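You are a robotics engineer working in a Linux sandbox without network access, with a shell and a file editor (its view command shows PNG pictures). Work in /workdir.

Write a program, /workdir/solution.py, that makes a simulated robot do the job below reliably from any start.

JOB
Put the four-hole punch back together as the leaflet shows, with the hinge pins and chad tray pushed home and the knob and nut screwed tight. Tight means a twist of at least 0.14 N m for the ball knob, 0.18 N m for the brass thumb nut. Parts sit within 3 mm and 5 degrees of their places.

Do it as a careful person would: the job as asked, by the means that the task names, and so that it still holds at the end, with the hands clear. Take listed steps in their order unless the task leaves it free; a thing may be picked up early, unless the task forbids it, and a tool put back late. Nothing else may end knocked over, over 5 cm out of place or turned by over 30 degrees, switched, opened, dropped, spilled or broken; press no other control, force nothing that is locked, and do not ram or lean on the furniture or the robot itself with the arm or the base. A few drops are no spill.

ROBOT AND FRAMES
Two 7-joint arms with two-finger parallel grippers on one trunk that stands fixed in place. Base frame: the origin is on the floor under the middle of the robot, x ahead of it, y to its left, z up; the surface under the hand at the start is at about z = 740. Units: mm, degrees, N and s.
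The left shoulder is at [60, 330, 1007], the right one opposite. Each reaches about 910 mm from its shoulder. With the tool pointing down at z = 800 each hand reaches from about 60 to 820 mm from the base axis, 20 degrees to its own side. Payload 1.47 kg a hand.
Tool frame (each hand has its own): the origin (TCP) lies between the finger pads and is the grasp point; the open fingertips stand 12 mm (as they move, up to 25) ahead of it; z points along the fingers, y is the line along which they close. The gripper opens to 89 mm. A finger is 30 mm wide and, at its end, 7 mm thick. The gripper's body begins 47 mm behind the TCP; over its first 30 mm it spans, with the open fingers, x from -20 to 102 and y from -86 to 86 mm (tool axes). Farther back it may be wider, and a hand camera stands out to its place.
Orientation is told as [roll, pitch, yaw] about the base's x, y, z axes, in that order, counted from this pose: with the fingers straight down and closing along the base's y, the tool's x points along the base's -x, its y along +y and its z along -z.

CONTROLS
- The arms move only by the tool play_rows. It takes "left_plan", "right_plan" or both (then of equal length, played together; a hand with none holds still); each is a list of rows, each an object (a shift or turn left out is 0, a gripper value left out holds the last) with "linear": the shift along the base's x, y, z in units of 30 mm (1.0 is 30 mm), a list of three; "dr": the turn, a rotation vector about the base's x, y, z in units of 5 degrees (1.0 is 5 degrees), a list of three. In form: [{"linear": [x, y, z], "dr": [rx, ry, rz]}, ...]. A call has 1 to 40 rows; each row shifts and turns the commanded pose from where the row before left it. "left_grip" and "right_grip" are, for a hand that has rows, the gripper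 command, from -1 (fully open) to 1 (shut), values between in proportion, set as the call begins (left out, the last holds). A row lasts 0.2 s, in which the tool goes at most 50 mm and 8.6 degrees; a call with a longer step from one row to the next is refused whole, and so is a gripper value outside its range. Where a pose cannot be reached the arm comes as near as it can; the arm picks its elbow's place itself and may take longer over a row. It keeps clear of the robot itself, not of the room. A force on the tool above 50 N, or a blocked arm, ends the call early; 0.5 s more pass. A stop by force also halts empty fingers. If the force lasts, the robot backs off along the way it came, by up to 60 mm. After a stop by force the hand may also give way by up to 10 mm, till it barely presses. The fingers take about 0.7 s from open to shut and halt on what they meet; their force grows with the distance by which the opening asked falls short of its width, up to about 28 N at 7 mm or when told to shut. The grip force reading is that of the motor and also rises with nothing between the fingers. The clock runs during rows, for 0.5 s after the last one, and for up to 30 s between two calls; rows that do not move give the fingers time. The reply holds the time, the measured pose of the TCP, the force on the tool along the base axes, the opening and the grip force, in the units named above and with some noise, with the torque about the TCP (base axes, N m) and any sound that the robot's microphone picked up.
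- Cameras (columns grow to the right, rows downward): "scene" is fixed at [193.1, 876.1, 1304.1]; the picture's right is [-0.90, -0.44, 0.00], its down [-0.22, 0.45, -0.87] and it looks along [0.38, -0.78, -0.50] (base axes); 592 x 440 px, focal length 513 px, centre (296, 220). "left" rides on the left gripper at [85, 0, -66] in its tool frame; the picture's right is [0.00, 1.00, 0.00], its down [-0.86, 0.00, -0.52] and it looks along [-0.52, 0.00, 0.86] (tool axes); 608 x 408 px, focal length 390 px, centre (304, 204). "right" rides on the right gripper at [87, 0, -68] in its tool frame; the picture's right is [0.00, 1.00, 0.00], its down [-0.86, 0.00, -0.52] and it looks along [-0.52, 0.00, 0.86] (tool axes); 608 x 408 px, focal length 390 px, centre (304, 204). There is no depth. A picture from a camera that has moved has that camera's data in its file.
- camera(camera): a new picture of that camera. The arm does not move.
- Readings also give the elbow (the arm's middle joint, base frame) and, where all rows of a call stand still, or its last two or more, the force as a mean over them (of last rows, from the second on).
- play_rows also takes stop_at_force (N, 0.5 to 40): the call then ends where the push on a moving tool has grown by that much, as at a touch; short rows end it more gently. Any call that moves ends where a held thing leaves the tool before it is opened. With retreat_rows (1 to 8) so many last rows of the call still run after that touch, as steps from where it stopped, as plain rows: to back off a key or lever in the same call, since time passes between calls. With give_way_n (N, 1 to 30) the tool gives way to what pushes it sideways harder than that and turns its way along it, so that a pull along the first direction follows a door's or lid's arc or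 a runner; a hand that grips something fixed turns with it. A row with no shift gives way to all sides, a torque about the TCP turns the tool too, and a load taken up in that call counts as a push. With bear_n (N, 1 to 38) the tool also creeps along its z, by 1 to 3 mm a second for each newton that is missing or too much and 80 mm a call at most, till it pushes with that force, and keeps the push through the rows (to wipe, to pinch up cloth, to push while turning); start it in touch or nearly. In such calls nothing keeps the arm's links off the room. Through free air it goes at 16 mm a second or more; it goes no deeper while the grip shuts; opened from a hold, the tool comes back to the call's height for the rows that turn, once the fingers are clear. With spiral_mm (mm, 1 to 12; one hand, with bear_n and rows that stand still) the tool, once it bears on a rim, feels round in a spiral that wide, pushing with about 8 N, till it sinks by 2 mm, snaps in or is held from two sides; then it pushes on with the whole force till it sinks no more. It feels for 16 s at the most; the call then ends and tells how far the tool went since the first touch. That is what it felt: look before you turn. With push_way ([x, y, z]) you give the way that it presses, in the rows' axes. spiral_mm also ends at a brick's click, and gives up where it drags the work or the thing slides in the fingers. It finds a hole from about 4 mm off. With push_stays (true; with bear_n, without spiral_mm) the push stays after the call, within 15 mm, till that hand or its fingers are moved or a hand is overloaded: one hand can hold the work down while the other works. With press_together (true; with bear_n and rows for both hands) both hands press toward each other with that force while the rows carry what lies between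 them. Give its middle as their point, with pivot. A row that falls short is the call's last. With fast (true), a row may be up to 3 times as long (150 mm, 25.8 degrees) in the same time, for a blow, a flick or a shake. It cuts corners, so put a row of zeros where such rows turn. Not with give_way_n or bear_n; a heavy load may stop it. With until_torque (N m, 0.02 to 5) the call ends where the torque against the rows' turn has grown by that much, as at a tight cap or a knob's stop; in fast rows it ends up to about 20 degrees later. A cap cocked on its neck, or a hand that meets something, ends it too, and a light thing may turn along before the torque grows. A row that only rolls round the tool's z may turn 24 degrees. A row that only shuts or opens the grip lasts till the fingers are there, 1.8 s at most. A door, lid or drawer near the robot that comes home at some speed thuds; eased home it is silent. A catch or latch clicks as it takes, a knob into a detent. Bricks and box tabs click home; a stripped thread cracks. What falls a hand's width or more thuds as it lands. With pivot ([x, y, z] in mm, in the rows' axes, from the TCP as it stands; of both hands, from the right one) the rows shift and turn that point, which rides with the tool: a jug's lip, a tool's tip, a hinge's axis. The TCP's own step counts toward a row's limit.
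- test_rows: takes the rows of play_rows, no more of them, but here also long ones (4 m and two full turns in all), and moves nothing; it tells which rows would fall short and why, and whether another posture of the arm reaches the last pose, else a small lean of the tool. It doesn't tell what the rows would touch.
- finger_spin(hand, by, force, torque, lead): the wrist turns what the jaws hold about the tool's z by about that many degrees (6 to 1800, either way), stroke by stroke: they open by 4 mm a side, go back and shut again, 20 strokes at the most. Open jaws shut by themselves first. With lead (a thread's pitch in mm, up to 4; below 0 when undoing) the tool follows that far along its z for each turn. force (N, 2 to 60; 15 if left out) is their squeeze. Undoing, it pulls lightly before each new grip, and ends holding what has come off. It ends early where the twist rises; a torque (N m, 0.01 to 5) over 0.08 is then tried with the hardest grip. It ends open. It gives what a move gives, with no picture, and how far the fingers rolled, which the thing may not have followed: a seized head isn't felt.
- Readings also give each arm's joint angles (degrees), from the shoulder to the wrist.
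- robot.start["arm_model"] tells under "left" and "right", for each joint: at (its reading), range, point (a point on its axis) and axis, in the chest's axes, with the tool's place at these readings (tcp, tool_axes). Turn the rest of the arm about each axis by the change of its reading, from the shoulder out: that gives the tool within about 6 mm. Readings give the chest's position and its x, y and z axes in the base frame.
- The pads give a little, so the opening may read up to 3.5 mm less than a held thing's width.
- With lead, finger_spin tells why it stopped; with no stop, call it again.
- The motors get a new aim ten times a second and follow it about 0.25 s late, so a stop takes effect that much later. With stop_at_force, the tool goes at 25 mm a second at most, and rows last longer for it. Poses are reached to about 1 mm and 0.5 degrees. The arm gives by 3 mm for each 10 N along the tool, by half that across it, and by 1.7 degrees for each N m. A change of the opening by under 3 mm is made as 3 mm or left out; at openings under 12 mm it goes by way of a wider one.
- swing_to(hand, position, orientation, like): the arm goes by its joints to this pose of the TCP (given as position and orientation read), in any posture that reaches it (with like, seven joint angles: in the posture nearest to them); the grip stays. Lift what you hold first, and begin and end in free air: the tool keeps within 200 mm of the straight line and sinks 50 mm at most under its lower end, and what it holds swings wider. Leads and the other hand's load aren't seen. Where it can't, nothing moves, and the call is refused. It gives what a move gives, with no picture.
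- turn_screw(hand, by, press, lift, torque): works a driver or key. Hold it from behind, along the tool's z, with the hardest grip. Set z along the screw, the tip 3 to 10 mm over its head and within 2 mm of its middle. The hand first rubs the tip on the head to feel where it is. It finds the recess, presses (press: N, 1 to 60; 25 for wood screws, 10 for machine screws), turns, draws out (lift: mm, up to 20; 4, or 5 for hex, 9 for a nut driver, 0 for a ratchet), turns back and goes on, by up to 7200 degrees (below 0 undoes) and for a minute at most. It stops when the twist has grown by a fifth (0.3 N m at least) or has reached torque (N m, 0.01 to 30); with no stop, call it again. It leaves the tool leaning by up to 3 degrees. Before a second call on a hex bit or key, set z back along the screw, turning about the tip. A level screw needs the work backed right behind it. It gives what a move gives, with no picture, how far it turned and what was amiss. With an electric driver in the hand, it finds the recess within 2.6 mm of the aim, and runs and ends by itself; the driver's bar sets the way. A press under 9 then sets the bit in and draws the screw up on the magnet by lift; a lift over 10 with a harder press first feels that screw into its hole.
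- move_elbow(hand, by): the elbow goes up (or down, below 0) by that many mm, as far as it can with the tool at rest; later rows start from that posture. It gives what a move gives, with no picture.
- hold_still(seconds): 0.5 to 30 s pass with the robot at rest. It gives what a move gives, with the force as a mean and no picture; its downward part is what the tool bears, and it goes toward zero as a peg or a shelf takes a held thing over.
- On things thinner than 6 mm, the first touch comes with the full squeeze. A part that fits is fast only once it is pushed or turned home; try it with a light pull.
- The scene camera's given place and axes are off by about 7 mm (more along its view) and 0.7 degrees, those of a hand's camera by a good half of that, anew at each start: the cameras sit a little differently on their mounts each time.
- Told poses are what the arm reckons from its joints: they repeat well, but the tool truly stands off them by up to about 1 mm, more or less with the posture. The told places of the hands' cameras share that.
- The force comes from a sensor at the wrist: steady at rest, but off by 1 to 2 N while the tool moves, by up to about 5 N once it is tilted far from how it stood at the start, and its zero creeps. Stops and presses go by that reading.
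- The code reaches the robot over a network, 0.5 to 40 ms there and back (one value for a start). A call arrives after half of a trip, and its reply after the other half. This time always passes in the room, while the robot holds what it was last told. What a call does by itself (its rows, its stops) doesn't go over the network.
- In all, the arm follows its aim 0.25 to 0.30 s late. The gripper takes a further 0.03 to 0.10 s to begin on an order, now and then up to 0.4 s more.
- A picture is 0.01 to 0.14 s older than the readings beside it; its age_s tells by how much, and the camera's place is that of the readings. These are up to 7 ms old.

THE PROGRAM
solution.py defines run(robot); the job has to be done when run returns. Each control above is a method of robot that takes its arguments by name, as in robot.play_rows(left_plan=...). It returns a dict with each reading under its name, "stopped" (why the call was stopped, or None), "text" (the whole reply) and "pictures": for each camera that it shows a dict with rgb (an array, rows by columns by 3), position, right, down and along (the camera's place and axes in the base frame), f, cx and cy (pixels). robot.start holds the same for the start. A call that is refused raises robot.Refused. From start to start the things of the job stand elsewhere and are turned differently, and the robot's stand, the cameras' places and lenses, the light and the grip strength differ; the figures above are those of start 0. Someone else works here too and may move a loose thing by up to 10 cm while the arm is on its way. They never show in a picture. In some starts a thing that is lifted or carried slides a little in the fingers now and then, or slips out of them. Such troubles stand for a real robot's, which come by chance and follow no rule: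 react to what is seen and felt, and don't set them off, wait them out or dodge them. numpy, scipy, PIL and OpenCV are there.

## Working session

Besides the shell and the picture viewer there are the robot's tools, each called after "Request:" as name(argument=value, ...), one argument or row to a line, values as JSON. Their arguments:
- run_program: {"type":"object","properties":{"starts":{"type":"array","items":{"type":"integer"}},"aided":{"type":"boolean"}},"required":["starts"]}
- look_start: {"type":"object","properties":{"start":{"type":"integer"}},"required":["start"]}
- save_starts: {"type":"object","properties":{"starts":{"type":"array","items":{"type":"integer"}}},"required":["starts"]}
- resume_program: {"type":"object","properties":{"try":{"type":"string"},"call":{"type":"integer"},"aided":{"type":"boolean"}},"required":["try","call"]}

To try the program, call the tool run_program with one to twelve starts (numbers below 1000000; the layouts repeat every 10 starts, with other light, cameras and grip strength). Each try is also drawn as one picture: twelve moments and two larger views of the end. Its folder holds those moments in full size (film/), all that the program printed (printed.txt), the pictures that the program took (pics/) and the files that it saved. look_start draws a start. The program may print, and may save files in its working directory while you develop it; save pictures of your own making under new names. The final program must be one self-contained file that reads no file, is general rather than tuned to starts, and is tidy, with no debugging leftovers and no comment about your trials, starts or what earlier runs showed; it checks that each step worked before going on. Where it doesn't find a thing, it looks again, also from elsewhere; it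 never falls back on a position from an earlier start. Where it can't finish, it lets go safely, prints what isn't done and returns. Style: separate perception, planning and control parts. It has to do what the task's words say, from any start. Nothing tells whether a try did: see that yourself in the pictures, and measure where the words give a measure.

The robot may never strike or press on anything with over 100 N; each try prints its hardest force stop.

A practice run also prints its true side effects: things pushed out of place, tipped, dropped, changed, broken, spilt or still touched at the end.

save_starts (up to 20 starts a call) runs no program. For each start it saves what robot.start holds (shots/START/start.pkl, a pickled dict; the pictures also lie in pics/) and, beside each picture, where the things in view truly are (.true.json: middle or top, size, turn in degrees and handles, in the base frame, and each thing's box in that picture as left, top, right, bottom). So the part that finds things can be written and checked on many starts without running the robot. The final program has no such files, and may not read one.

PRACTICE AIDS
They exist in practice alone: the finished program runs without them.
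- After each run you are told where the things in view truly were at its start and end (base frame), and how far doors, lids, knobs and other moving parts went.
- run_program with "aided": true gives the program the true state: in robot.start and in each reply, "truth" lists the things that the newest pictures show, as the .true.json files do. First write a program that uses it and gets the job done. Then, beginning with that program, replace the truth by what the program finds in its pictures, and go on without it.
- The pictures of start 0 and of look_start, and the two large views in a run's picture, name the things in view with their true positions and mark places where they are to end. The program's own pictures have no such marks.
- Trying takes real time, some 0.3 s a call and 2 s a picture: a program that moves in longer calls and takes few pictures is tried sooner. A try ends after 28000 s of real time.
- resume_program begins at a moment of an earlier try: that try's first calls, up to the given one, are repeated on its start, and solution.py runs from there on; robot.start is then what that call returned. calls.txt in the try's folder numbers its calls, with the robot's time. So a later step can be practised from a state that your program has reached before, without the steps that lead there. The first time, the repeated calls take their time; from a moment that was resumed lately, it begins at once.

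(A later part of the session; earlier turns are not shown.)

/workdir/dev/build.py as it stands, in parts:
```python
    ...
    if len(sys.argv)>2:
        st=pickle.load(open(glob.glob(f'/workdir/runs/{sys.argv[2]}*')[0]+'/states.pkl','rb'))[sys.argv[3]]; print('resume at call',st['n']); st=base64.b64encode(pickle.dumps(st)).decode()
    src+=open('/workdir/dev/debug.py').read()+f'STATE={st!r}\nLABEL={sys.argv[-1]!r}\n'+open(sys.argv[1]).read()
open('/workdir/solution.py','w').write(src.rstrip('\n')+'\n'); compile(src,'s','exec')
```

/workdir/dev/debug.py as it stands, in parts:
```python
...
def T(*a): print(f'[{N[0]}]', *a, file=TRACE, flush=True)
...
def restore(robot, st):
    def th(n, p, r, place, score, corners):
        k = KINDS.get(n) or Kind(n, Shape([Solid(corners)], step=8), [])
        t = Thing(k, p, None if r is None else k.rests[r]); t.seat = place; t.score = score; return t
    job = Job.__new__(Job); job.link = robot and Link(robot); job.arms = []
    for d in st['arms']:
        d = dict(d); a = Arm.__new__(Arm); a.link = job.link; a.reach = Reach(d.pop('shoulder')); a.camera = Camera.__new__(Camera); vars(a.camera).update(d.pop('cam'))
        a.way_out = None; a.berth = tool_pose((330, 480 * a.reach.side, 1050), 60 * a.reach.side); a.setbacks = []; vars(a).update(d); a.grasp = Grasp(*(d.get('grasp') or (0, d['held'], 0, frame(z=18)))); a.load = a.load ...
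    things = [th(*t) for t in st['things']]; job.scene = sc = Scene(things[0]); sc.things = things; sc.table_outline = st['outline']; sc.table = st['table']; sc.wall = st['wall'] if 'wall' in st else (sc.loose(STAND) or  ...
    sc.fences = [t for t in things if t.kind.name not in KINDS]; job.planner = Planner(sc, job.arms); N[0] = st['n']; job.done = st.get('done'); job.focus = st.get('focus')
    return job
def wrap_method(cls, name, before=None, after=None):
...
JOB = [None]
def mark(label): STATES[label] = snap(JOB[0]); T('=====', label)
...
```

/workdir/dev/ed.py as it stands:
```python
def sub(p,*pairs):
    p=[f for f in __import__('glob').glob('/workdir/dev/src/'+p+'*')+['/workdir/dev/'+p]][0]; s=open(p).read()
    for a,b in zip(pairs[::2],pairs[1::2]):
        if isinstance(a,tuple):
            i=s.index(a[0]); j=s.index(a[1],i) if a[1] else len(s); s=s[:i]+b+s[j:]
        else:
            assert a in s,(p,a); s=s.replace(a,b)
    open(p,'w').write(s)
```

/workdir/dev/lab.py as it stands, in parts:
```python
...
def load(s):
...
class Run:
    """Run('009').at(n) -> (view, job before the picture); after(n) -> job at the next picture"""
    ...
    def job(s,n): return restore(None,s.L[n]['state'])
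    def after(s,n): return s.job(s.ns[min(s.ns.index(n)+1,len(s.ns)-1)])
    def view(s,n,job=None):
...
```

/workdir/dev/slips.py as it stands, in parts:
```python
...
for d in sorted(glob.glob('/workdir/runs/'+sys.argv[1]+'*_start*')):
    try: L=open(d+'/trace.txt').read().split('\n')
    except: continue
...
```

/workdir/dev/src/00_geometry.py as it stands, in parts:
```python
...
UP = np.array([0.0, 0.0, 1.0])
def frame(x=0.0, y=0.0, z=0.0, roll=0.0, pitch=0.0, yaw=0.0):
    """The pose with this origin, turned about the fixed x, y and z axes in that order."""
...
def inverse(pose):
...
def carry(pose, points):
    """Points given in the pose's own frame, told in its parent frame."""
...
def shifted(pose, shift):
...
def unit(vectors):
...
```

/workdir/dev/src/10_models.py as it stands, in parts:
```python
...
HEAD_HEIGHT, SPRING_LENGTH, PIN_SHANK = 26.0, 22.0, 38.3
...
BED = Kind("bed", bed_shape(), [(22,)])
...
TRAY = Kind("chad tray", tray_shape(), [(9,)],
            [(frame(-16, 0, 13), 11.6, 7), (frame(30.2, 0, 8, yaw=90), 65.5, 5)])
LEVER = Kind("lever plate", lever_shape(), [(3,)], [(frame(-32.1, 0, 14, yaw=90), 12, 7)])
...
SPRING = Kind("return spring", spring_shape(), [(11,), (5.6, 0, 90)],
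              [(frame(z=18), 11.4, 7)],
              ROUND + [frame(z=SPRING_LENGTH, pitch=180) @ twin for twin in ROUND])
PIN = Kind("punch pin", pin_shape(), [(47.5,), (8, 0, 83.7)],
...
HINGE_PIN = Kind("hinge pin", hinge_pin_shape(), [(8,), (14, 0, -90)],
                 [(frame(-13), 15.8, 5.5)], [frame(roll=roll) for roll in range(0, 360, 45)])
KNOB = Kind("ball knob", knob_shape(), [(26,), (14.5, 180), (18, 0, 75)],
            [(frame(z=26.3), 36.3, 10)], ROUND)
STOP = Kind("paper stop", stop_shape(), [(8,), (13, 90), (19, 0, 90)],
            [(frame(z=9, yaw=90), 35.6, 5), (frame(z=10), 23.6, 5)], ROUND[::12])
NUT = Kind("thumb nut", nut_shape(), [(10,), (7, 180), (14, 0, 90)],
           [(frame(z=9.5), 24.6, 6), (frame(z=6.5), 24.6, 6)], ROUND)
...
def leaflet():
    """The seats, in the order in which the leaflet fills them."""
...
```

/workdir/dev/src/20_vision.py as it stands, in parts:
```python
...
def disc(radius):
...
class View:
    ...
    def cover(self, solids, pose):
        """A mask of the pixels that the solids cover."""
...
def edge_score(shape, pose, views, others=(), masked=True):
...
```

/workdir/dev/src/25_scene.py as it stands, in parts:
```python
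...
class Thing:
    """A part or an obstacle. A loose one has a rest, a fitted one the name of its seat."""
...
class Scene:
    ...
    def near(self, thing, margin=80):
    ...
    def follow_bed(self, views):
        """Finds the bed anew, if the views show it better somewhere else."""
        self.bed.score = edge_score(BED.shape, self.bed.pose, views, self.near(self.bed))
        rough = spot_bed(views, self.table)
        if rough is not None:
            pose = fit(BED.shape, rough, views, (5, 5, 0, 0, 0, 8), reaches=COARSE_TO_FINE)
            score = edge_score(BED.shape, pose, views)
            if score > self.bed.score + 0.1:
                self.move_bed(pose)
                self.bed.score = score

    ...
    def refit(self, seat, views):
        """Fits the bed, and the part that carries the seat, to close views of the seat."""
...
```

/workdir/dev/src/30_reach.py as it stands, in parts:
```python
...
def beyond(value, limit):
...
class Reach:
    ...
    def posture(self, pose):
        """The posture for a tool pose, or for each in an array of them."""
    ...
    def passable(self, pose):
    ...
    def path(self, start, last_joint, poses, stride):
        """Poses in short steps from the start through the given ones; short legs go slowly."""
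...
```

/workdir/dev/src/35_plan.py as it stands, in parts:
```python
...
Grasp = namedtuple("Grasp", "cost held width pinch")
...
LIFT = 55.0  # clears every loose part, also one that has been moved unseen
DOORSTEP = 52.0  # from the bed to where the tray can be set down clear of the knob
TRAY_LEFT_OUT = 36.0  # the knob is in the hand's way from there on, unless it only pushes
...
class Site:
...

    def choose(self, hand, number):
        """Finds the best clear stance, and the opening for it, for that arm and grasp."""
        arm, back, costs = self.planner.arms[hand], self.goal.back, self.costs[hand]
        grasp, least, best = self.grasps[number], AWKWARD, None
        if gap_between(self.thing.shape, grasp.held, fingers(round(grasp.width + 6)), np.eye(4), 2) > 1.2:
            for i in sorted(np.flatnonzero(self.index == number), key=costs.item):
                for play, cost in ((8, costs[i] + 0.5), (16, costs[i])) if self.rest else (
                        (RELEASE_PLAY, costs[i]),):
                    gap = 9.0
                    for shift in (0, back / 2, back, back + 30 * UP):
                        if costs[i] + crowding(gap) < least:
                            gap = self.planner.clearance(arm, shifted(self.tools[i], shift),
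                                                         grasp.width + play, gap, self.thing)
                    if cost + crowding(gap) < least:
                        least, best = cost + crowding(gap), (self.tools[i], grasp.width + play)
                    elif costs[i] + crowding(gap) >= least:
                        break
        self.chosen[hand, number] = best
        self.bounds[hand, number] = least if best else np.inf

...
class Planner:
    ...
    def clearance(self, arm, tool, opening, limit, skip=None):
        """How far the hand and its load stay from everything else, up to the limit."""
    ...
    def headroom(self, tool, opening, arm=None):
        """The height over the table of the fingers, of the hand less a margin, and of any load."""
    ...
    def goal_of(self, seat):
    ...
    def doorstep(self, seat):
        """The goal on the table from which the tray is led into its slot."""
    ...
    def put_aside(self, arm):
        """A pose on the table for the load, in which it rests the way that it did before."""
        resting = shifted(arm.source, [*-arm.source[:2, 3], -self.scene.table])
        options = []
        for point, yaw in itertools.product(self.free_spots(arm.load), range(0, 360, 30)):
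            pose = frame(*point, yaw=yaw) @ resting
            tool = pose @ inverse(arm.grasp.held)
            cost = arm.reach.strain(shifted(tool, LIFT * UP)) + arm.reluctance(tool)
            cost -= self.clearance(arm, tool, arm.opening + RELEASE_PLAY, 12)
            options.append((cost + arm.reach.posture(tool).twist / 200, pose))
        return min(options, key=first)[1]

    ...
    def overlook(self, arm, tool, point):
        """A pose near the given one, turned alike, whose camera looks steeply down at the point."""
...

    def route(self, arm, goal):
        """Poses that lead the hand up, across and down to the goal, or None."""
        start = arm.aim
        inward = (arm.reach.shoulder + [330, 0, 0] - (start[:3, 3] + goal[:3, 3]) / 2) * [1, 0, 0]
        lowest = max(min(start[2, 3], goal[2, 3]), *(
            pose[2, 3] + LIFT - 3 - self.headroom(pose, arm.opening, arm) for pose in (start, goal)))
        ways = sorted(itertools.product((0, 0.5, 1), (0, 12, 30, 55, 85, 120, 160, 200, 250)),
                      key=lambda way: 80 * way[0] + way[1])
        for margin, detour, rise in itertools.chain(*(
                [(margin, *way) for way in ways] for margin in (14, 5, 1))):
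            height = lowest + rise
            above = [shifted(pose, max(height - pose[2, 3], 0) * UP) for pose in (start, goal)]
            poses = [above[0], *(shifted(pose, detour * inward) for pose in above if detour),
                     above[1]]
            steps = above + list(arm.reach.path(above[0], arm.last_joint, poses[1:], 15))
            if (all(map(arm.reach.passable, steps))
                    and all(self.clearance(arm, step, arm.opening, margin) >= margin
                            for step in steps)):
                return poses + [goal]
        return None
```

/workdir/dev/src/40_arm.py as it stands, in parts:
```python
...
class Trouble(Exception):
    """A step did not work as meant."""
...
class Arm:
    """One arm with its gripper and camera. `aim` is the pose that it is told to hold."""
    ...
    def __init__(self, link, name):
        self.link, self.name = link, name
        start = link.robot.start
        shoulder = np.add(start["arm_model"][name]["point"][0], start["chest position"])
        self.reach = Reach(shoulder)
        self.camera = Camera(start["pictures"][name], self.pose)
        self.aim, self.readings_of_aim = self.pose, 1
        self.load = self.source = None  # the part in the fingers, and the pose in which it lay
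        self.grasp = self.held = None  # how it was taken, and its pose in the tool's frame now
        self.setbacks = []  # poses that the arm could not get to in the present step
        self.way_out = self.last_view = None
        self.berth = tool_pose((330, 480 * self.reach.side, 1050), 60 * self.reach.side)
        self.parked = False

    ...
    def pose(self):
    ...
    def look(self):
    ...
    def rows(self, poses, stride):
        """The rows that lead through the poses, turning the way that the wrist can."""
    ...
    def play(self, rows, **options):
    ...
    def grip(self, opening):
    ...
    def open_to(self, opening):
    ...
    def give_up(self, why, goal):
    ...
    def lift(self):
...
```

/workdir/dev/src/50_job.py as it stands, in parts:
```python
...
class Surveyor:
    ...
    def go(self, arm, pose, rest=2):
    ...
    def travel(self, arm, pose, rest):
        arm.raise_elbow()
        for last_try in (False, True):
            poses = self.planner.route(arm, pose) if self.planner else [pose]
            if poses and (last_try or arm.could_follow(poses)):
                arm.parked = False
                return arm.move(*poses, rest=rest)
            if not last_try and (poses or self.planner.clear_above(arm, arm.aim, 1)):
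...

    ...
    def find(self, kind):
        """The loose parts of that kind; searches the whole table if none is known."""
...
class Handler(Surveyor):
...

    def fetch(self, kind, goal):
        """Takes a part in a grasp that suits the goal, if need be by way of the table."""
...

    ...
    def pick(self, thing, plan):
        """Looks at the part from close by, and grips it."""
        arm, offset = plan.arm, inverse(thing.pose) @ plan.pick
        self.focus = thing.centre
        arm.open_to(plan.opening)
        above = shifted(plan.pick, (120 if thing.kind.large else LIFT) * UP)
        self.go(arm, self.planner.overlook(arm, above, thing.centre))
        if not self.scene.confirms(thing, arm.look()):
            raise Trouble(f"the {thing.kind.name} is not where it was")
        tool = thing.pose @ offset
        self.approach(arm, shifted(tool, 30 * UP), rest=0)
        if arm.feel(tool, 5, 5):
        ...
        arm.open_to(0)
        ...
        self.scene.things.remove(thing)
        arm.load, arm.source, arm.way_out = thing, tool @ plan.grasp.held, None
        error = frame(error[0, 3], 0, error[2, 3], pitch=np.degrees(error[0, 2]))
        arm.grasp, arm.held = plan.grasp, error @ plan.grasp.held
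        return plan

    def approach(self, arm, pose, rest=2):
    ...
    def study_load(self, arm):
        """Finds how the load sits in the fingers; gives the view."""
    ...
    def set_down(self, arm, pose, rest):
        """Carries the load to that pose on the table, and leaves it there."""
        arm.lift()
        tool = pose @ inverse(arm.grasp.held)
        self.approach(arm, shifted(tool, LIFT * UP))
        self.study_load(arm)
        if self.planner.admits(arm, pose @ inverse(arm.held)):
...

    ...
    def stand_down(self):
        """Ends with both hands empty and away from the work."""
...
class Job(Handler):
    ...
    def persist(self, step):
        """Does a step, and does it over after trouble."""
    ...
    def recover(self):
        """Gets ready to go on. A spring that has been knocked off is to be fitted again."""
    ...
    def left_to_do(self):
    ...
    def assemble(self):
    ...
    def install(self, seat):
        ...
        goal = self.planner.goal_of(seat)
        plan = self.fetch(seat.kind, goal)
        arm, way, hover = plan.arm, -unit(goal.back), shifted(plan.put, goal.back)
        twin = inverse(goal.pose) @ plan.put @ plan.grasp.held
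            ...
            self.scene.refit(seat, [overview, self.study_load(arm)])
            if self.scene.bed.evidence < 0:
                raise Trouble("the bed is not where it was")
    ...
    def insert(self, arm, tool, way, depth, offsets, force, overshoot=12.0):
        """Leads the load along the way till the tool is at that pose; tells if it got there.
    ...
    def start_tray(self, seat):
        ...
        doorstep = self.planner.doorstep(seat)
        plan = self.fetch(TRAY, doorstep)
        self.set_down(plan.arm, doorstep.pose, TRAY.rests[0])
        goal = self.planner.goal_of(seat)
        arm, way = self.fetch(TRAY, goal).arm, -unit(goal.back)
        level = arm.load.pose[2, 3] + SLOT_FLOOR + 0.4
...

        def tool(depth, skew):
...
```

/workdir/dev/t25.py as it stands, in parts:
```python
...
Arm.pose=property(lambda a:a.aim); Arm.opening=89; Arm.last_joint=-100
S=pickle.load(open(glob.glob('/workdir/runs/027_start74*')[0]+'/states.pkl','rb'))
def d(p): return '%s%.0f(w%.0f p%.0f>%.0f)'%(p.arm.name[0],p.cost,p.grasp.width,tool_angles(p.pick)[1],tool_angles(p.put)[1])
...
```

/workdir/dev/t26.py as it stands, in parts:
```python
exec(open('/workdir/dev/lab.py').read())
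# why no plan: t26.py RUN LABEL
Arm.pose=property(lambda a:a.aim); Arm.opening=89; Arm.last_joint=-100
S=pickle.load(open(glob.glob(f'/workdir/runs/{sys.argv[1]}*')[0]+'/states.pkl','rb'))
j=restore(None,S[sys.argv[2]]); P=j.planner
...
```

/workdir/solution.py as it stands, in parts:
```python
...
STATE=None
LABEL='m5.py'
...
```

```bash
cd /workdir/dev; cat > /tmp/t.py <<'EOF'
exec(open('/workdir/dev/lab.py').read())
import re
for r in ('027_start70','027_start71','027_start74','027_start75','027_start79','026_start73','026_start77','026_start78'):
    R=Run(r); o=[]
    for l in open(R.dir+'/trace.txt'):
        m=re.match(r'\[(\d+)\] refit.* ([\d.]+)$',l)
        if m and int(m[1]) in R.L:
            n=int(m[1]); v=R.view(n); j=R.after(n); j0=R.job(n); a=[a for a in j0.arms if a.name==v.arm.name][0]
            if a.load: v.clear=v.clear*(1-cv2.dilate(v.cover(a.load.shape.solids,v.tool@a.held),disc(4)))
            o.append('%.0f/%.0f'%(100*float(m[2]),100*edge_score(BED.shape,j.scene.bed.pose,[v],j0.scene.near(j0.scene.bed))))
    print(r,*o)
EOF
python /tmp/t.py
```

```text
027_start70 65/67 65/67 65/67 59/61 65/68 66/68 70/70 65/66 60/59 66/66 65/65 55/56 73/70 62/65 56/49 71/73 62/60 60/63
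027_start71 71/71 71/70 71/72 60/62 64/65 66/67 69/68 66/68 69/69 65/67 66/65 63/63 78/70 63/71 58/53 70/72 65/64 61/61
027_start74 67/71 75/76 74/73 65/67 67/68 66/66 70/70 67/69 64/65 68/68 66/65 65/65 61/69 68/76 58/47 73/75 68/71 63/66
027_start75 65/66 52/49 65/60 61/62 63/68 66/66 67/68 65/76 58/59 65/65 61/62 58/58 62/66 54/55 52/50 58/66 45/42 70/72 62/66 61/59
027_start79 73/74 71/72 71/72 64/67 64/68 67/65 72/72 69/71 70/72 64/63 70/71 69/68 69/67 80/70 60/65 60/55 74/75 65/63 61/64
026_start73 66/67 71/72 71/72 63/65 59/63 60/63 65/64 47/46 55/57 59/61 61/61 58/61 72/61 62/69 50/47 63/61 62/59 66/66
026_start77 61/63 71/73 70/72 61/61 63/64 68/68 65/68 67/69 67/65 66/69 66/66 65/65 77/66 66/68 61/49 68/70 65/61 61/61
026_start78 69/70 69/71 68/70 60/61 66/66 67/69 71/72 65/67 66/73 66/66 65/64 64/66 77/68 61/65 58/54 59/55 51/47 52/48 52/49 65/66 61/64
```

```bash
cd /workdir/dev; cp -r src /tmp/src_bak7; cat > /tmp/e.py <<'EOF'
from ed import sub
sub('25','''        self.bed.score = edge_score(BED.shape, self.bed.pose, views, self.near(self.bed))
        if seat.base:''','''        self.bed.score = edge_score(BED.shape, self.bed.pose, views[-1:], self.near(self.bed))
        if seat.base:''')
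sub('10','''              [(frame(z=18), 11.4, 7)],
''','''              [(frame(z=18), 11.4, 7), (frame(z=11, roll=90), SPRING_LENGTH, 4)],
''')
sub('35',
'''DOORSTEP = 52.0''','''LANE = -110.0  # the line in front of the bed along which parts are carried
DOORSTEP = 52.0''',
('    def route(self, arm, goal):','            steps = above + list'),
'''    def route(self, arm, goal):
        """Poses that lead the hand up, across and down to the goal, or None.

        A load goes by the front of the bed, where it is easy to get at if it falls.
        """
        ends, bed = (arm.aim, goal), self.scene.bed.pose
        inward = (arm.reach.shoulder + [330, 0, 0] - (arm.aim + goal)[:3, 3] / 2) * [1, 0, 0]
        detours = [(80 * share, [share * inward] * 2) for share in (0, 0.5, 1)]
        if arm.load and np.linalg.norm((goal - arm.aim)[:2, 3]) > 60:
            detours.append((-100, [-beyond((inverse(bed) @ end)[0, 3], LANE) * bed[:3, 0]
                                   for end in ends]))
        lowest = max(min(end[2, 3] for end in ends),
                     *(end[2, 3] + LIFT - 3 - self.headroom(end, arm.opening, arm) for end in ends))
        ways = sorted(((cost + rise, lowest + rise, shifts) for cost, shifts in detours
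                       for rise in (0, 12, 30, 55, 85, 120, 160, 200, 250)), key=first)
        for margin, (_, height, shifts) in itertools.product((14, 5, 1), ways):
            above = [shifted(end, beyond(height, end[2, 3]) * UP) for end in ends]
            poses = [above[0], *map(shifted, above, shifts), above[1]]
''',
'''        resting = shifted(arm.source, [*-arm.source[:2, 3], -self.scene.table])
''','',
'frame(*point, yaw=yaw) @ resting','frame(*point, yaw=yaw) @ arm.resting')
sub('40','self.load = self.source = None  # the part in the fingers, and the pose in which it lay','self.load = self.resting = None  # the part in the fingers, and how it lay on its spot')
sub('50',
('    def fetch(self, kind, goal):','    def choose('),
'''    def line_up(self, kind, goal):
        """A part and its transfer to the goal. If need be, it is first laid down anew."""
        for _ in range(6):
            thing, plan = self.choose(self.find(kind), goal)
            if plan.rest is None:
                return thing, plan
            self.pick(thing, plan)
            self.set_down(plan.arm, plan.put @ plan.grasp.held, plan.rest)
        raise Trouble(f"the {kind.name} does not come to lie well")

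''',
'''        """Looks at the part from close by, and grips it."""''','''        """Looks at the part from close by, and grips it; gives the arm."""''',
'''        arm.load, arm.source, arm.way_out = thing, tool @ plan.grasp.held, None
''','''        arm.load, arm.way_out = thing, None
        arm.resting = inverse(thing.spot) @ tool @ plan.grasp.held
''',
'''error @ plan.grasp.held
        return plan
''','''error @ plan.grasp.held
        return arm
''',
'''                return arm.move(*poses, rest=rest)''','''                return arm.move(*poses, stride=25 if arm.load else 40, rest=rest)''',
'''        plan = self.fetch(seat.kind, goal)
''','''        thing, plan = self.line_up(seat.kind, goal)
''',
'''        arm.lift()
        self.go(arm, self.planner.overlook(arm, hover, goal.pose[:3, 3] + goal.back / 2))
        overview = self.study_load(arm)
''','''        arm.open_to(plan.opening)
        self.go(arm, self.planner.overlook(arm, hover, goal.pose[:3, 3] + goal.back / 2))
        overview = arm.look()
        self.pick(thing, plan).lift()
        self.go(arm, shifted(hover, -12 * way))
        self.study_load(arm)
''',
'if self.scene.bed.evidence < 0:','if self.scene.bed.evidence < -0.05:',
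'''        plan = self.fetch(TRAY, doorstep)
        self.set_down(plan.arm, doorstep.pose, TRAY.rests[0])
''','''        self.set_down(self.pick(*self.line_up(TRAY, doorstep)), doorstep.pose, TRAY.rests[0])
''',
'self.fetch(TRAY, goal).arm,','self.pick(*self.line_up(TRAY, goal)),')
sub('debug.py',"a.grasp = Grasp(","a.resting = d.get('resting'); a.grasp = Grasp(")
EOF
PYTHONPATH=. python /tmp/e.py; grep -n "source" src/*; cat > m5.py <<'EOF'
import random
FRESH = [False]; RNG = random.Random(); DROPS = {}
TIMES = {'lever plate': 2, 'chad tray': 2, 'ball knob': 2, 'thumb nut': 2, 'paper stop': 2}
wrap_method(Arm, 'lift', None, lambda *a: FRESH.__setitem__(0, True))
_move = Arm.move
def move(self, *poses, **k):
    if FRESH[0] and self.load:
        FRESH[0] = False; key = JOB[0].left_to_do()[0].name
        if DROPS.get(key, 0) < TIMES.get(key, 1):
            DROPS[key] = DROPS.get(key, 0) + 1; rows = self.rows(poses, k.get('stride', 40)); n = RNG.randrange(1, len(rows) + 1)
            for i in range(0, n, 40): self.play(rows[i:min(n, i + 40)])
            self.play((rows + [{}] * 3)[n:n + 3], **self.grip(self.opening + 8)); self.play([{}] * 3); self.open_to(0)
            T('INJECT', key); self.give_up(f'INJECT {key} {n}/{len(rows)}', poses[-1])
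    return _move(self, *poses, **k)
Arm.move = move
import builtins
def print(*a): builtins.print(*[str(x).replace('Trouble: ', '').replace('the right arm ', '').replace('the left arm ', '').replace(' at call ', '@').replace('INJECT', '\n*').replace('punch ', '').replace('return ', '').replace('the ', '')[:600 if 'Error' in str(x) else 42] for x in a], end=' ')
def main(job):
    RNG.seed(str(job.link.readings['left_position']) + SEED)
    try:
        if not STATE: job.persist(job.explore)
        elif LABEL.startswith('recover'): job.recover()
        while job.left_to_do():
            try: job.assemble()
            except Lost as e:
                s = job.left_to_do()[0]; print('LOST', s.name, e); T('LOST', s.name)
                job.done += [t.name for t in job.left_to_do() if t.name == s.name or t.name[-1] == s.name[-1] in '1234' or s.kind is LEVER and t.kind in (HINGE_PIN, KNOB) or s.kind is STOP and t.kind is NUT]
                job.scene.things.append(Thing(s.kind, frame(5000)))
    finally:
        job.stand_down()
    mark('end')
SEED = 'a'
EOF
python build.py m5.py
```

```text
(no output)
```

Request:
run_program(
  starts=[85,87],
  aided=true,
)

```text
start 85: the program ran to its end; ended at 7 s after 4 calls; force stops 0; side effects: none; picture: runs/029_start85/film.png
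truly, at the start (base frame, mm): punch bed middle [520.0, 134.0, 794.0], turned -91.0 degrees; punch head middle [599.0, -111.0, 755.0], turned 97.0 degrees; return spring middle [641.0, 484.0, 753.0], turned -10.0 degrees; punch pin middle [449.0, 578.0, 766.0], turned -62.0 degrees; punch head middle [487.0, -105.0, 755.0], turned 9.0 degrees; return spring middle [662.0, 399.0, 753.0], turned 122.0 degrees; punch pin middle [441.0, 452.0, 766.0], turned -54.0 degrees; punch head middle [593.0, -281.0, 755.0], turned 13.0 degrees; return spring middle [483.0, 596.0, 753.0], turned -59.0 degrees; punch pin middle [504.0, 638.0, 766.0], turned -5.0 degrees; punch head middle [607.0, -186.0, 755.0], turned -36.0 degrees; return spring middle [228.0, 267.0, 753.0], turned -37.0 degrees; punch pin middle [599.0, 504.0, 766.0], turned -160.0 degrees; punch lever plate middle [345.0, 407.0, 753.0], turned -85.0 degrees; hinge pin middle [329.0, 79.0, 750.0], turned -20.0 degrees; hinge pin middle [273.0, 118.0, 750.0], turned 11.0 degrees
truly, at the end (base frame, mm): punch bed middle [520.0, 134.0, 794.0], turned -91.0 degrees; punch head middle [599.0, -111.0, 755.0], turned 97.0 degrees; return spring middle [641.0, 484.0, 753.0], turned -10.0 degrees; punch pin middle [449.0, 578.0, 766.0], turned -62.0 degrees; punch head middle [487.0, -105.0, 755.0], turned 9.0 degrees; return spring middle [662.0, 399.0, 753.0], turned 122.0 degrees; punch pin middle [441.0, 452.0, 766.0], turned -54.0 degrees; punch head middle [593.0, -281.0, 755.0], turned 13.0 degrees; return spring middle [483.0, 596.0, 753.0], turned -59.0 degrees; punch pin middle [504.0, 638.0, 766.0], turned -5.0 degrees; punch head middle [607.0, -186.0, 755.0], turned -36.0 degrees; return spring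 middle [228.0, 267.0, 753.0], turned -37.0 degrees; punch pin middle [599.0, 504.0, 766.0], turned -160.0 degrees; punch lever plate middle [345.0, 407.0, 753.0], turned -85.0 degrees; hinge pin middle [329.0, 79.0, 750.0], turned -20.0 degrees; hinge pin middle [273.0, 118.0, 750.0], turned 11.0 degrees
)
    ~^^^^^^^^^^^^^^^^^^^^^^^^^^^^^^^^^^^^^^^^^^^^^^^^^^^^^^^^^^^^^^^^^^^^^^^^^^^^^^^^^^^^^^^^^^^^^^^^^^^^^^^^^^^^^^^^^^^^^^^^^^^^^^^^^^^^^^^^^^^^^^^^^^^^^^^^^^^^^^^^^^^^^^^^^^^^^^^^^^^^^^^^^^^^^^^^^^^^^^^^^^^^^^^^^^^^^^^^^^^^^^^^^^^^^^^^^^^^^^^^^^^^^^^^^^^^^^^^^^^^^^^^^^^^^^^^^^^^^^^^^^^^^^^^^^^^^^^^^^^^^^^^^^^^^^^^^^^^^^^^^^^^^^^^^^^^^^^^^^^^^^^^^^^^^^^^^^^^^^^^^^^^^^^^^
  File "solution.py", line 2271, in T
    def T(*a): print(f'[{N[0]}]', *a, file=TRACE, flush=True)
               ~~~~~^^^^^^^^^^^^^^^^^^^^^^^^^^^^^^^^^^^^^^^^^
TypeError: print() got an unexpected keyword argument 'file'

start 87: the program ran to its end; ended at 11 s after 4 calls; force stops 0; side effects: none; picture: runs/029_start87/film.png
truly, at the start (base frame, mm): punch bed middle [551.0, -154.0, 795.0], turned -91.0 degrees; punch head middle [260.0, -312.0, 756.0], turned -176.0 degrees; return spring middle [619.0, 276.0, 754.0], turned -102.0 degrees; punch pin middle [520.0, 202.0, 767.0], turned 61.0 degrees; punch head middle [535.0, -599.0, 756.0], turned -29.0 degrees; return spring middle [720.0, 73.0, 754.0], turned -48.0 degrees; punch pin middle [431.0, -115.0, 767.0], turned -128.0 degrees; punch head middle [572.0, -412.0, 756.0], turned -92.0 degrees; return spring middle [639.0, 77.0, 754.0], turned 162.0 degrees; punch pin middle [463.0, -48.0, 767.0], turned -109.0 degrees; punch head middle [455.0, -482.0, 756.0], turned 69.0 degrees; return spring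 middle [700.0, 214.0, 754.0], turned 79.0 degrees; punch pin middle [537.0, 342.0, 767.0], turned 58.0 degrees; punch lever plate middle [350.0, 102.0, 754.0], turned -91.0 degrees; hinge pin middle [355.0, -196.0, 751.0], turned -15.0 degrees; hinge pin middle [277.0, -145.0, 751.0], turned 6.0 degrees
truly, at the end (base frame, mm): punch bed middle [551.0, -154.0, 795.0], turned -91.0 degrees; punch head middle [260.0, -312.0, 756.0], turned -176.0 degrees; return spring middle [619.0, 276.0, 754.0], turned -102.0 degrees; punch pin middle [520.0, 202.0, 767.0], turned 61.0 degrees; punch head middle [535.0, -599.0, 756.0], turned -29.0 degrees; return spring middle [720.0, 73.0, 754.0], turned -48.0 degrees; punch pin middle [431.0, -115.0, 767.0], turned -128.0 degrees; punch head middle [572.0, -412.0, 756.0], turned -92.0 degrees; return spring middle [639.0, 77.0, 754.0], turned 162.0 degrees; punch pin middle [463.0, -48.0, 767.0], turned -109.0 degrees; punch head middle [455.0, -482.0, 756.0], turned 69.0 degrees; return spring middle [700.0, 214.0, 754.0], turned 79.0 degrees; punch pin middle [537.0, 342.0, 767.0], turned 58.0 degrees; punch lever plate middle [350.0, 102.0, 754.0], turned -91.0 degrees; hinge pin middle [355.0, -196.0, 751.0], turned -15.0 degrees; hinge pin middle [277.0, -145.0, 751.0], turned 6.0 degrees
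)
    ~^^^^^^^^^^^^^^^^^^^^^^^^^^^^^^^^^^^^^^^^^^^^^^^^^^^^^^^^^^^^^^^^^^^^^^^^^^^^^^^^^^^^^^^^^^^^^^^^^^^^^^^^^^^^^^^^^^^^^^^^^^^^^^^^^^^^^^^^^^^^^^^^^^^^^^^^^^^^^^^^^^^^^^^^^^^^^^^^^^^^^^^^^^^^^^^^^^^^^^^^^^^^^^^^^^^^^^^^^^^^^^^^^^^^^^^^^^^^^^^^^^^^^^^^^^^^^^^^^^^^^^^^^^^^^^^^^^^^^^^^^^^^^^^^^^^^^^^^^^^^^^^^^^^^^^^^^^^^^^^^^^^^^^^^^^^^^^^^^^^^^^^^^^^^^^^^^^^^^^^^^^^^^^^^^
  File "solution.py", line 2271, in T
    def T(*a): print(f'[{N[0]}]', *a, file=TRACE, flush=True)
               ~~~~~^^^^^^^^^^^^^^^^^^^^^^^^^^^^^^^^^^^^^^^^^
TypeError: print() got an unexpected keyword argument 'file'
```

```bash
cd /workdir/dev; sed -i "s/^def T(\*a): print(f'\[{N\[0\]}\]', \*a, file=TRACE, flush=True)/def T(*a, p=print): p(f'[{N[0]}]', *a, file=TRACE, flush=True)/" debug.py; grep -n "^def T" debug.py; python build.py m5.py; cat > t27.py <<'EOF'
exec(open('/workdir/dev/lab.py').read())
# routes with load
Arm.pose=property(lambda a:a.aim); Arm.last_joint=property(lambda a:a.reach.posture(a.aim).twist-170)
S=pickle.load(open(glob.glob(f'/workdir/runs/{sys.argv[1]}*')[0]+'/states.pkl','rb'))
for seat in leaflet():
    j=restore(None,S[seat.name]); P=j.planner; goal=P.doorstep(seat) if seat.kind is TRAY else P.goal_of(seat); t=time.time()
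    th,p=j.choose(j.find(seat.kind),goal); a=p.arm; j.scene.things.remove(th); a.load=th; a.held=p.grasp.held; a.aim=shifted(p.pick,25*UP); Arm.opening=p.grasp.width
    r=P.route(a,shifted(p.put,goal.back+12*unit(goal.back))); B=inverse(j.scene.bed.pose)
    print(seat.name,p.grasp.width,round(time.time()-t),r and [carry(B,q[:3,3]).round().astype(int).tolist() for q in r[:4]])
EOF
python t27.py 027_start74
```

```text
7:def T(*a, p=print): p(f'[{N[0]}]', *a, file=TRACE, flush=True)
punch head 1 23.6 1 [[76, -376, 168], [-110, -376, 168], [-110, -120, 168], [1, -120, 168]]
punch head 2 23.6 0 [[140, -317, 139], [-110, -317, 139], [-110, -40, 139], [4, -40, 139]]
punch head 3 23.6 0 [[-49, -399, 96], [-110, -399, 96], [-110, 40, 96], [4, 40, 96]]
punch head 4 23.6 1 [[-101, -205, 167], [-110, -205, 167], [-110, 120, 167], [1, 120, 167]]
return spring 1 11.4 1 [[79, 376, 173], [-110, 376, 173], [-110, -120, 173], [0, -120, 173]]
return spring 2 11.4 1 [[79, 293, 88], [-110, 293, 88], [-110, -42, 108], [6, -42, 108]]
return spring 3 11.4 1 [[31, 407, 87], [-110, 407, 87], [-110, 40, 108], [0, 40, 108]]
return spring 4 11.4 1 [[-82, 19, 173], [-110, 19, 173], [-110, 120, 173], [0, 120, 173]]
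punch pin 1 13.8 2 [[194, 231, 228], [-110, 231, 228], [-110, -120, 228], [-17, -120, 228]]
punch pin 2 13.8 1 [[110, 303, 112], [-110, 303, 112], [-110, -41, 150], [0, -41, 150]]
punch pin 3 13.8 1 [[-76, -84, 113], [-110, -84, 113], [-110, 40, 150], [0, 40, 150]]
punch pin 4 13.8 1 [[-1, 437, 113], [-110, 437, 113], [-110, 120, 150], [0, 120, 150]]
lever plate 12 0 [[-148, 261, 84], [-148, 261, 84], [-110, 0, 157], [10, 0, 157]]
right hinge pin 15.8 1 [[-151, -49, 79], [-151, -49, 79], [-110, -219, 114], [42, -219, 114]]
left hinge pin 15.8 0 [[-237, 3, 80], [-237, 3, 80], [-110, 219, 114], [42, 219, 114]]
ball knob 36.3 0 [[-163, 3, 93], [-163, 3, 93], [-110, 0, 162], [-66, 0, 162]]
paper stop 23.6 3 [[-286, 100, 139], [-286, 100, 139], [-110, 160, 139], [-31, 160, 139]]
thumb nut 24.6 1 [[-92, -296, 169], [-110, -296, 169], [-110, 160, 169], [-25, 160, 169]]
chad tray 11.6 0 [[-244, -336, 82], [-244, -336, 82], [-187, 0, 98], [-187, 0, 98]]
```

```bash
cd /workdir/dev; cat > /tmp/e.py <<'EOF'
from ed import sub
sub('35',
('        detours = [(80 * share',None),
'''        detours = [(0, []), (40, [inward / 2] * 2), (80, [inward] * 2)]
        if arm.load and np.linalg.norm((goal - arm.aim)[:2, 3]) > 60:
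            detours.insert(0, (-150, [-beyond((inverse(bed) @ end)[0, 3], LANE) * bed[:3, 0]
                                      for end in ends]))
        lowest = [end[2, 3] + LIFT - 3 - self.headroom(end, arm.opening, arm) for end in ends]
        above = [shifted(end, beyond(max(lowest), end[2, 3]) * UP) for end in ends]
        least, best = np.inf, None
        for margin, (cost, shifts) in itertools.product((14, 5, 1), detours):
            cost += 50 * (14 - margin)
            if cost < least:
                corners = [above[0], *map(shifted, above, shifts), above[1]]
                rises = list(self.rises(arm, corners, margin))
                if cost + max(rises) < least:
                    least = cost + max(rises)
                    best = [shifted(corner, rise * UP) for i, rise in enumerate(rises)
                            for corner in corners[i:i + 2]] + [goal]
        return best

    def rises(self, arm, corners, margin):
        """How far each leg between the corners has to be raised to keep that margin."""
        def clear(pose):
            return (arm.reach.passable(pose)
                    and self.clearance(arm, pose, arm.opening, margin) >= margin)

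        done = 0
        for count in range(2, len(corners) + 1):
            steps = [corners[0], *arm.reach.path(corners[0], arm.last_joint, corners[1:count], 15)]
            yield next((rise for rise in (0, 12, 30, 55, 85, 120, 160, 200, 250)
                        if all(clear(shifted(step, rise * UP)) for step in steps[done:])), np.inf)
            done = len(steps) - 1


''')
EOF
PYTHONPATH=. python /tmp/e.py; sed -i 's/for q in r\[:4\]\]/for q in r[1:6:2]]/' t27.py; python t27.py 027_start74; python build.py m5.py
```

```text
punch head 1 23.6 1 [[-110, -376, 83], [-110, -120, 94], [1, -120, 179]]
punch head 2 23.6 1 [[-110, -317, 139], [-110, -40, 107], [4, -40, 95]]
punch head 3 23.6 0 [[-110, -399, 84], [-110, 40, 107], [4, 40, 95]]
punch head 4 23.6 2 [[-110, -205, 82], [-110, 120, 106], [1, 120, 179]]
return spring 1 11.4 1 [[-110, 376, 88], [-110, -120, 108], [0, -120, 163]]
return spring 2 11.4 1 [[-110, 293, 88], [-110, -42, 108], [6, -42, 108]]
return spring 3 11.4 1 [[-110, 407, 87], [-110, 40, 108], [0, 40, 108]]
return spring 4 11.4 1 [[-110, 19, 88], [-110, 120, 108], [0, 120, 163]]
punch pin 1 13.8 3 [[-110, 231, 228], [-110, -120, 145], [-17, -120, 145]]
punch pin 2 13.8 1 [[-110, 303, 112], [-110, -41, 150], [0, -41, 150]]
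punch pin 3 13.8 1 [[-110, -84, 113], [-110, 40, 150], [0, 40, 150]]
punch pin 4 13.8 1 [[-110, 437, 113], [-110, 120, 150], [0, 120, 150]]
lever plate 12 0 [[-148, 261, 84], [-110, 0, 157], [10, 0, 157]]
right hinge pin 15.8 1 [[-151, -49, 79], [-110, -219, 114], [42, -219, 114]]
left hinge pin 15.8 1 [[-237, 3, 80], [-110, 219, 114], [42, 219, 114]]
ball knob 36.3 0 [[-163, 3, 93], [-110, 0, 162], [-66, 0, 162]]
paper stop 23.6 3 [[-286, 100, 84], [-110, 160, 106], [-31, 160, 136]]
thumb nut 24.6 1 [[-110, -296, 84], [-110, 160, 190], [-25, 160, 135]]
chad tray 11.6 0 [[-244, -336, 82], [-187, 0, 98], [-187, 0, 98]]
```

```bash
cd /workdir/dev; cat > /tmp/e.py <<'EOF'
from ed import sub
sub('35',
('                rises = list(self.rises',None),
'''                rises, legs = zip(*self.raised_legs(arm, corners, margin))
                if cost + max(rises) < least:
                    least, best = cost + max(rises), [*itertools.chain(*legs), goal]
        return best

    def raised_legs(self, arm, corners, margin):
        """For each leg between the corners, the rise that keeps the margin, and its new ends."""
        def clear(pose):
            return (arm.reach.passable(pose)
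                    and self.clearance(arm, pose, arm.opening, margin) >= margin)

        def options(steps):
            heights = steps[[0, -1], 2, 3]
            for rise in (0, 12, 30, 55, 85, 120, 160, 200, 250):
                lifts = np.linspace(*beyond(heights.min() + rise, heights), len(steps))
                raised = shifted(steps, np.outer(lifts, UP))
                if all(map(clear, raised)):
                    yield rise, raised[[0, -1]]

        done = 0
        for count in range(2, len(corners) + 1):
            steps = [corners[0], *arm.reach.path(corners[0], arm.last_joint, corners[1:count], 15)]
            yield next(options(np.array(steps[done:])), (np.inf, None))
            done = len(steps) - 1


''')
EOF
PYTHONPATH=. python /tmp/e.py; python t27.py 027_start74 | tail -8; python build.py m5.py
```

```text
punch pin 4 13.8 1 [[-110, 437, 113], [-110, 120, 150], [0, 120, 150]]
lever plate 12 0 [[-148, 261, 84], [-110, 0, 157], [10, 0, 157]]
right hinge pin 15.8 1 [[-151, -49, 79], [-110, -219, 114], [42, -219, 114]]
left hinge pin 15.8 0 [[-237, 3, 80], [-110, 219, 114], [42, 219, 114]]
ball knob 36.3 0 [[-163, 3, 93], [-110, 0, 162], [-66, 0, 162]]
paper stop 23.6 3 [[-286, 100, 84], [-110, 160, 106], [-31, 160, 136]]
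thumb nut 24.6 1 [[-110, -296, 84], [-110, 160, 169], [-25, 160, 135]]
chad tray 11.6 0 [[-244, -336, 82], [-187, 0, 98], [-187, 0, 98]]
```

Request:
run_program(
  starts=[85,87],
  aided=true,
)

```text
start 85: the program ran to its end; ended at 3829 s after 1941 calls; force stops 0; side effects: none; picture: runs/030_start85/film.png
truly, at the start (base frame, mm): punch bed middle [520.0, 134.0, 794.0], turned -91.0 degrees; punch head middle [599.0, -111.0, 755.0], turned 97.0 degrees; return spring middle [641.0, 484.0, 753.0], turned -10.0 degrees; punch pin middle [449.0, 578.0, 766.0], turned -62.0 degrees; punch head middle [487.0, -105.0, 755.0], turned 9.0 degrees; return spring middle [662.0, 399.0, 753.0], turned 122.0 degrees; punch pin middle [441.0, 452.0, 766.0], turned -54.0 degrees; punch head middle [593.0, -281.0, 755.0], turned 13.0 degrees; return spring middle [483.0, 596.0, 753.0], turned -59.0 degrees; punch pin middle [504.0, 638.0, 766.0], turned -5.0 degrees; punch head middle [607.0, -186.0, 755.0], turned -36.0 degrees; return spring middle [228.0, 267.0, 753.0], turned -37.0 degrees; punch pin middle [599.0, 504.0, 766.0], turned -160.0 degrees; punch lever plate middle [345.0, 407.0, 753.0], turned -85.0 degrees; hinge pin middle [329.0, 79.0, 750.0], turned -20.0 degrees; hinge pin middle [273.0, 118.0, 750.0], turned 11.0 degrees
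truly, at the end (base frame, mm): punch bed middle [530.0, 136.0, 794.0], turned -94.0 degrees; punch head middle [537.0, 95.0, 781.0], turned -91.0 degrees; return spring middle [521.0, 94.0, 800.0], turned -163.0 degrees; punch pin middle [521.0, 95.0, 797.0], turned -118.0 degrees; punch head middle [532.0, 15.0, 781.0], turned -91.0 degrees; return spring middle [516.0, 15.0, 800.0], turned 89.0 degrees; punch pin middle [527.0, 176.0, 797.0], turned -82.0 degrees; punch head middle [543.0, 175.0, 781.0], turned -93.0 degrees; punch pin middle [516.0, 15.0, 797.0], turned -70.0 degrees; punch head middle [548.0, 255.0, 781.0], turned -94.0 degrees; return spring middle [527.0, 176.0, 800.0], turned -46.0 degrees; punch pin middle [566.0, 202.0, 778.0], turned -133.0 degrees; punch lever plate middle [406.0, 196.0, 763.0], turned -92.0 degrees; hinge pin middle [329.0, 79.0, 750.0], turned -20.0 degrees; hinge pin middle [273.0, 118.0, 750.0], turned 11.0 degrees; paper stop middle [477.0, 290.0, 767.0], turned -94.0 degrees

* head 1 38/69. @82 
* head 2 26/38. @162 
* head 3 25/31. @237 head is not where it was. @285 
* head 4 11/17. @309 
* spring 1 29/77. @384 
* spring 2 30/38. @437 
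* spring 3 30/34. @489 spring is not where it was. @527 spring is not where it was. @541 spring is not where it was. @555 spring is not where it was. @569 spring is not where it was. @583 spring is not where it was. @597 spring is not where it was. @611 spring is not where it was. LOST spring 4 same step failed again and again 
* pin 1 10/38. @646 
* pin 2 3/34. @699 stopped in row 7 (left hand): held thing l @724 
* pin 3 25/25. @776 pin 3 does not go in. @865 pin 3 does not go in. @971 stopped in row 8 (left hand): held thing l @1030 no hand can bring pin there. @1156 fingers missed pin. @1244 fingers missed pin. @1288 fingers missed pin. LOST pin 3 same step failed again and again 
* lever plate 13/22. @1355 LOST lever plate no loose lever plate is to be seen 
* paper stop 20/22. @1518 
* paper stop 19/20. @1565 no hand can bring paper stop there. @1593 LOST paper stop no loose paper stop is to be seen 
* chad tray 16/16. @1749 no hand can bring chad tray there. @1777 no hand can bring chad tray there. @1804 no hand can bring chad tray there. @1831 no hand can bring chad tray there. @1858 no hand can bring chad tray there. @1885 no hand can bring chad tray there. @1912 no hand can bring chad tray there. LOST chad tray same step failed again and again

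start 87: the program ran to its end; ended at 2764 s after 1396 calls; force stops 0; side effects: none; picture: runs/030_start87/film.png
truly, at the start (base frame, mm): punch bed middle [551.0, -154.0, 795.0], turned -91.0 degrees; punch head middle [260.0, -312.0, 756.0], turned -176.0 degrees; return spring middle [619.0, 276.0, 754.0], turned -102.0 degrees; punch pin middle [520.0, 202.0, 767.0], turned 61.0 degrees; punch head middle [535.0, -599.0, 756.0], turned -29.0 degrees; return spring middle [720.0, 73.0, 754.0], turned -48.0 degrees; punch pin middle [431.0, -115.0, 767.0], turned -128.0 degrees; punch head middle [572.0, -412.0, 756.0], turned -92.0 degrees; return spring middle [639.0, 77.0, 754.0], turned 162.0 degrees; punch pin middle [463.0, -48.0, 767.0], turned -109.0 degrees; punch head middle [455.0, -482.0, 756.0], turned 69.0 degrees; return spring middle [700.0, 214.0, 754.0], turned 79.0 degrees; punch pin middle [537.0, 342.0, 767.0], turned 58.0 degrees; punch lever plate middle [350.0, 102.0, 754.0], turned -91.0 degrees; hinge pin middle [355.0, -196.0, 751.0], turned -15.0 degrees; hinge pin middle [277.0, -145.0, 751.0], turned 6.0 degrees
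truly, at the end (base frame, mm): punch bed middle [551.0, -154.0, 795.0], turned -91.0 degrees; punch head middle [559.0, -275.0, 782.0], turned -89.0 degrees; punch pin middle [543.0, -276.0, 798.0], turned -50.0 degrees; punch lever plate middle [427.0, -153.0, 766.0], turned -91.0 degrees; hinge pin middle [356.0, -197.0, 751.0], turned -19.0 degrees; hinge pin middle [277.0, -145.0, 751.0], turned 6.0 degrees; chad tray middle [405.0, -152.0, 780.0], turned -91.0 degrees; ball knob middle [363.0, -91.0, 763.0], turned -130.0 degrees; brass thumb nut middle [482.0, -399.0, 750.0], turned 113.0 degrees; desk speaker middle [610.0, 458.0, 806.0], turned -93.0 degrees

* head 1 34/63. @81 
* head 2 15/27. @158 
* head 3 11/20. @214 
* head 4 3/15. @265 
* spring 1 15/69. @351 
* spring 2 47/59. @406 
* spring 3 23/34. @463 
* spring 4 31/35. @515 
* pin 1 10/22. @588 
* pin 2 28/31. @648 
* pin 3 4/21. @716 
* pin 4 1/18. @769 
* lever plate 13/21. @829 no hand can bring lever plate there. @857 lever plate is not where it was. @892 lever plate is not where it was. @928 lever plate is not where it was. @964 no hand can bring lever plate there. @992 lever plate is not where it was. @1027 lever plate is not where it was. LOST lever plate same step failed again and again LOST paper stop no loose paper stop is to be seen 
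* chad tray 3/16. @1197 
* chad tray 7/16. @1240 chad tray is not where it was. @1270 LOST chad tray no loose chad tray is to be seen
```

```bash
cd /workdir/dev; cat tr.sh; cat > tt.sh <<'EOF'
# tt.sh RUN FROM TO [width]
awk -v a=$2 -v b=$3 -F'[][]' '$2+0>=a && $2+0<=b' /workdir/runs/$1/trace.txt | cut -c1-${4:-200}
EOF
sh tt.sh 030_start85 489 545 | grep -v play_r; sh tt.sh 030_start85 776 870 | grep -v "play_r" ; sh tt.sh 030_start85 800 845 | grep touch
```

```text
#!/bin/bash
# tr.sh RUN START : compact trace
sed -e "s/{'stop_at_force': /{/" -e 's/play_r //' -e 's/array(//g' -e 's/np.float64//g' -e 's/ M \[[^]]*\]//' -e 's/, /,/g' -e 's/  */ /g' -e "s/'stopped': 'stopped in //" -e "s/'[a-z]*_grip'/g/" /workdir/runs/$1*$2/trace.txt
[489] INJECT return spring 3
[489] TROUBLE
[489] ===== recover 489
[499] update 1s bed(519,133)0/0.62 stan(702,139)0/0.75 pin(599,504)0/0.61 pin(504,638)0/0.65 pin(448,578)0/0.62 spri(228,265)0/0.61 tray(333,-175)0/0.65 pin(274,117)0/0.58 stop(240,13)0/0.76 rack(531,
[499] ===== return spring 3
[503] pick return spring [228.79 265.5  752.96] left 7.5 [ 0. 20.  0.] [-0.   20.   -0.82] [-12.16   0.    37.93]
[507] confirms return spring [0.44 1.2  0.   0.   0.   0.  ] 0.48 True
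[515] held [0.05 0.45 1.  ] [-0.02  0.05 -0.01] 0.31
[518] held [ 0.04 -0.    0.61] [-0.02  0.05 -0.01] 0.33
[518] refit [ 0.27  0.21 -0.62  0.    0.   -0.01] 0.69
[518] insert [516.77 173.03 830.2 ] [-0.04 20.1  -0.78]
[523] shortfall return spring 3 [1.5  0.56]
[523] ===== return spring 4
[523] stopover 9s 1
[523] pick return spring [444.31 171.84 747.51] left 20.6 [ -0.    -0.   -11.76] [ 0. -0.  0.] [-18.     0.    21.02]
[527] confirms return spring [0.   0.04 0.18 1.2  0.   0.  ] 0.25 False
[527] TROUBLE
[527] ===== recover 527
[537] update 2s bed(519,133)0/0.69 stan(702,139)0/0.75 pin(599,504)0/0.61 pin(504,638)0/0.65 pin(448,578)0/0.62 tray(333,-175)0/0.65 pin(274,117)0/0.58 stop(240,13)0/0.76 rack(531,447)0/0.77 pin(442,4
[537] ===== return spring 4
[537] stopover 10s 1
[537] pick return spring [444.76 171.61 747.51] left 20.6 [ -0.    -0.   -10.77] [ 0. -0.  0.] [-18.     0.    21.02]
[541] confirms return spring [ 0.    0.39 -0.31  2.52  0.    0.  ] 0.27 False
[541] TROUBLE
[541] ===== recover 541
[776] INJECT punch pin 3
[776] TROUBLE
[776] ===== recover 776
[777] shortfall return spring 3 [-1.    0.29]
[777] NOT FITTED return spring 3
[781] shortfall return spring 3 [-0.5  0.3]
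[781] NOT FITTED return spring 3
[784] shortfall return spring 3 [-0.5   0.38]
[793] update 1s bed(520,133)0/0.63 stan(702,139)0/0.75 tray(333,-175)0/0.65 pin(274,117)0/0.58 stop(240,13)0/0.76 pin(329,78)0/0.53 plat(346,407)0/0.70 rack(531,447)0/0.81 pin(411,503)0/0.55 knob(386,
[793] look_for punch pin 4s [(-0.15, [473.0, 24.0, 773.0], 1), (-0.15, [397.0, 148.0, 747.0], 1), (-0.16, [477.0, 267.0, 773.0], 1)]
[802] update 1s bed(520,133)0/0.63 stan(702,139)0/0.75 tray(333,-175)0/0.65 pin(274,117)0/0.58 stop(240,13)0/0.76 pin(329,78)0/0.53 plat(346,407)0/0.70 rack(531,447)0/0.81 pin(411,503)0/0.55 knob(385,
[802] look_for punch pin 4s [(-0.06, [608.0, 167.0, 747.0], 1), (-0.16, [482.0, 97.0, 773.0], 1), (-0.17, [474.0, 117.0, 773.0], 1)]
[811] update 1s bed(520,133)0/0.63 stan(702,139)0/0.75 tray(333,-175)0/0.65 pin(274,117)0/0.58 stop(240,13)0/0.76 pin(329,78)0/0.53 plat(346,407)0/0.70 rack(531,447)0/0.81 pin(411,503)0/0.55 knob(386,
[811] look_for punch pin 4s [(-0.06, [351.0, 398.0, 752.0], 1), (-0.07, [610.0, 99.0, 747.0], 1), (-0.16, [405.0, 168.0, 747.0], 1)]
[811] ===== punch pin 3
[815] pick punch pin [411.36 503.42 765.91] left 2.2 [ 0.  0. 45.] [ 0.    0.   -0.75] [ 0.    0.   60.92]
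[819] confirms punch pin [-0.11 -0.3   0.    0.    0.    0.  ] 0.48 True
[827] held [-0.09  0.51 -0.7 ] [-0.08 -0.09 -0.  ] 0.34
[830] held [ 0.08 -0.1  -0.19] [-0.07  0.1  -0.  ] 0.47
[830] refit [-0.46 -0.22 -0.31  0.    0.    0.01] 0.61
[830] insert [514.97 173.26 832.63] [-0.14 -0.01 -0.48]
[840] held [ 23.76  -0.26 -11.71] [ 0.07 33.73 -0.02] 0.41
[840] refit [ 0.13 -0.11  0.07  0.    0.    0.01] 0.6
[840] insert [507.84 173.46 826.08] [ -0.08 -33.74  -0.33]
[854] held [ 12.91  -0.09 -15.82] [-0. 31. -0.] 0.44
[854] refit [ 0.26  0.34 -0.15  0.    0.    0.06] 0.59
[854] insert [501.21 175.01 819.57] [ -0.16 -64.74  -1.87]
[865] TROUBLE
[865] ===== recover 865
[869] held [  2.64  -0.11 -14.23] [ 0.02 20.48 -0.06] 0.51
```

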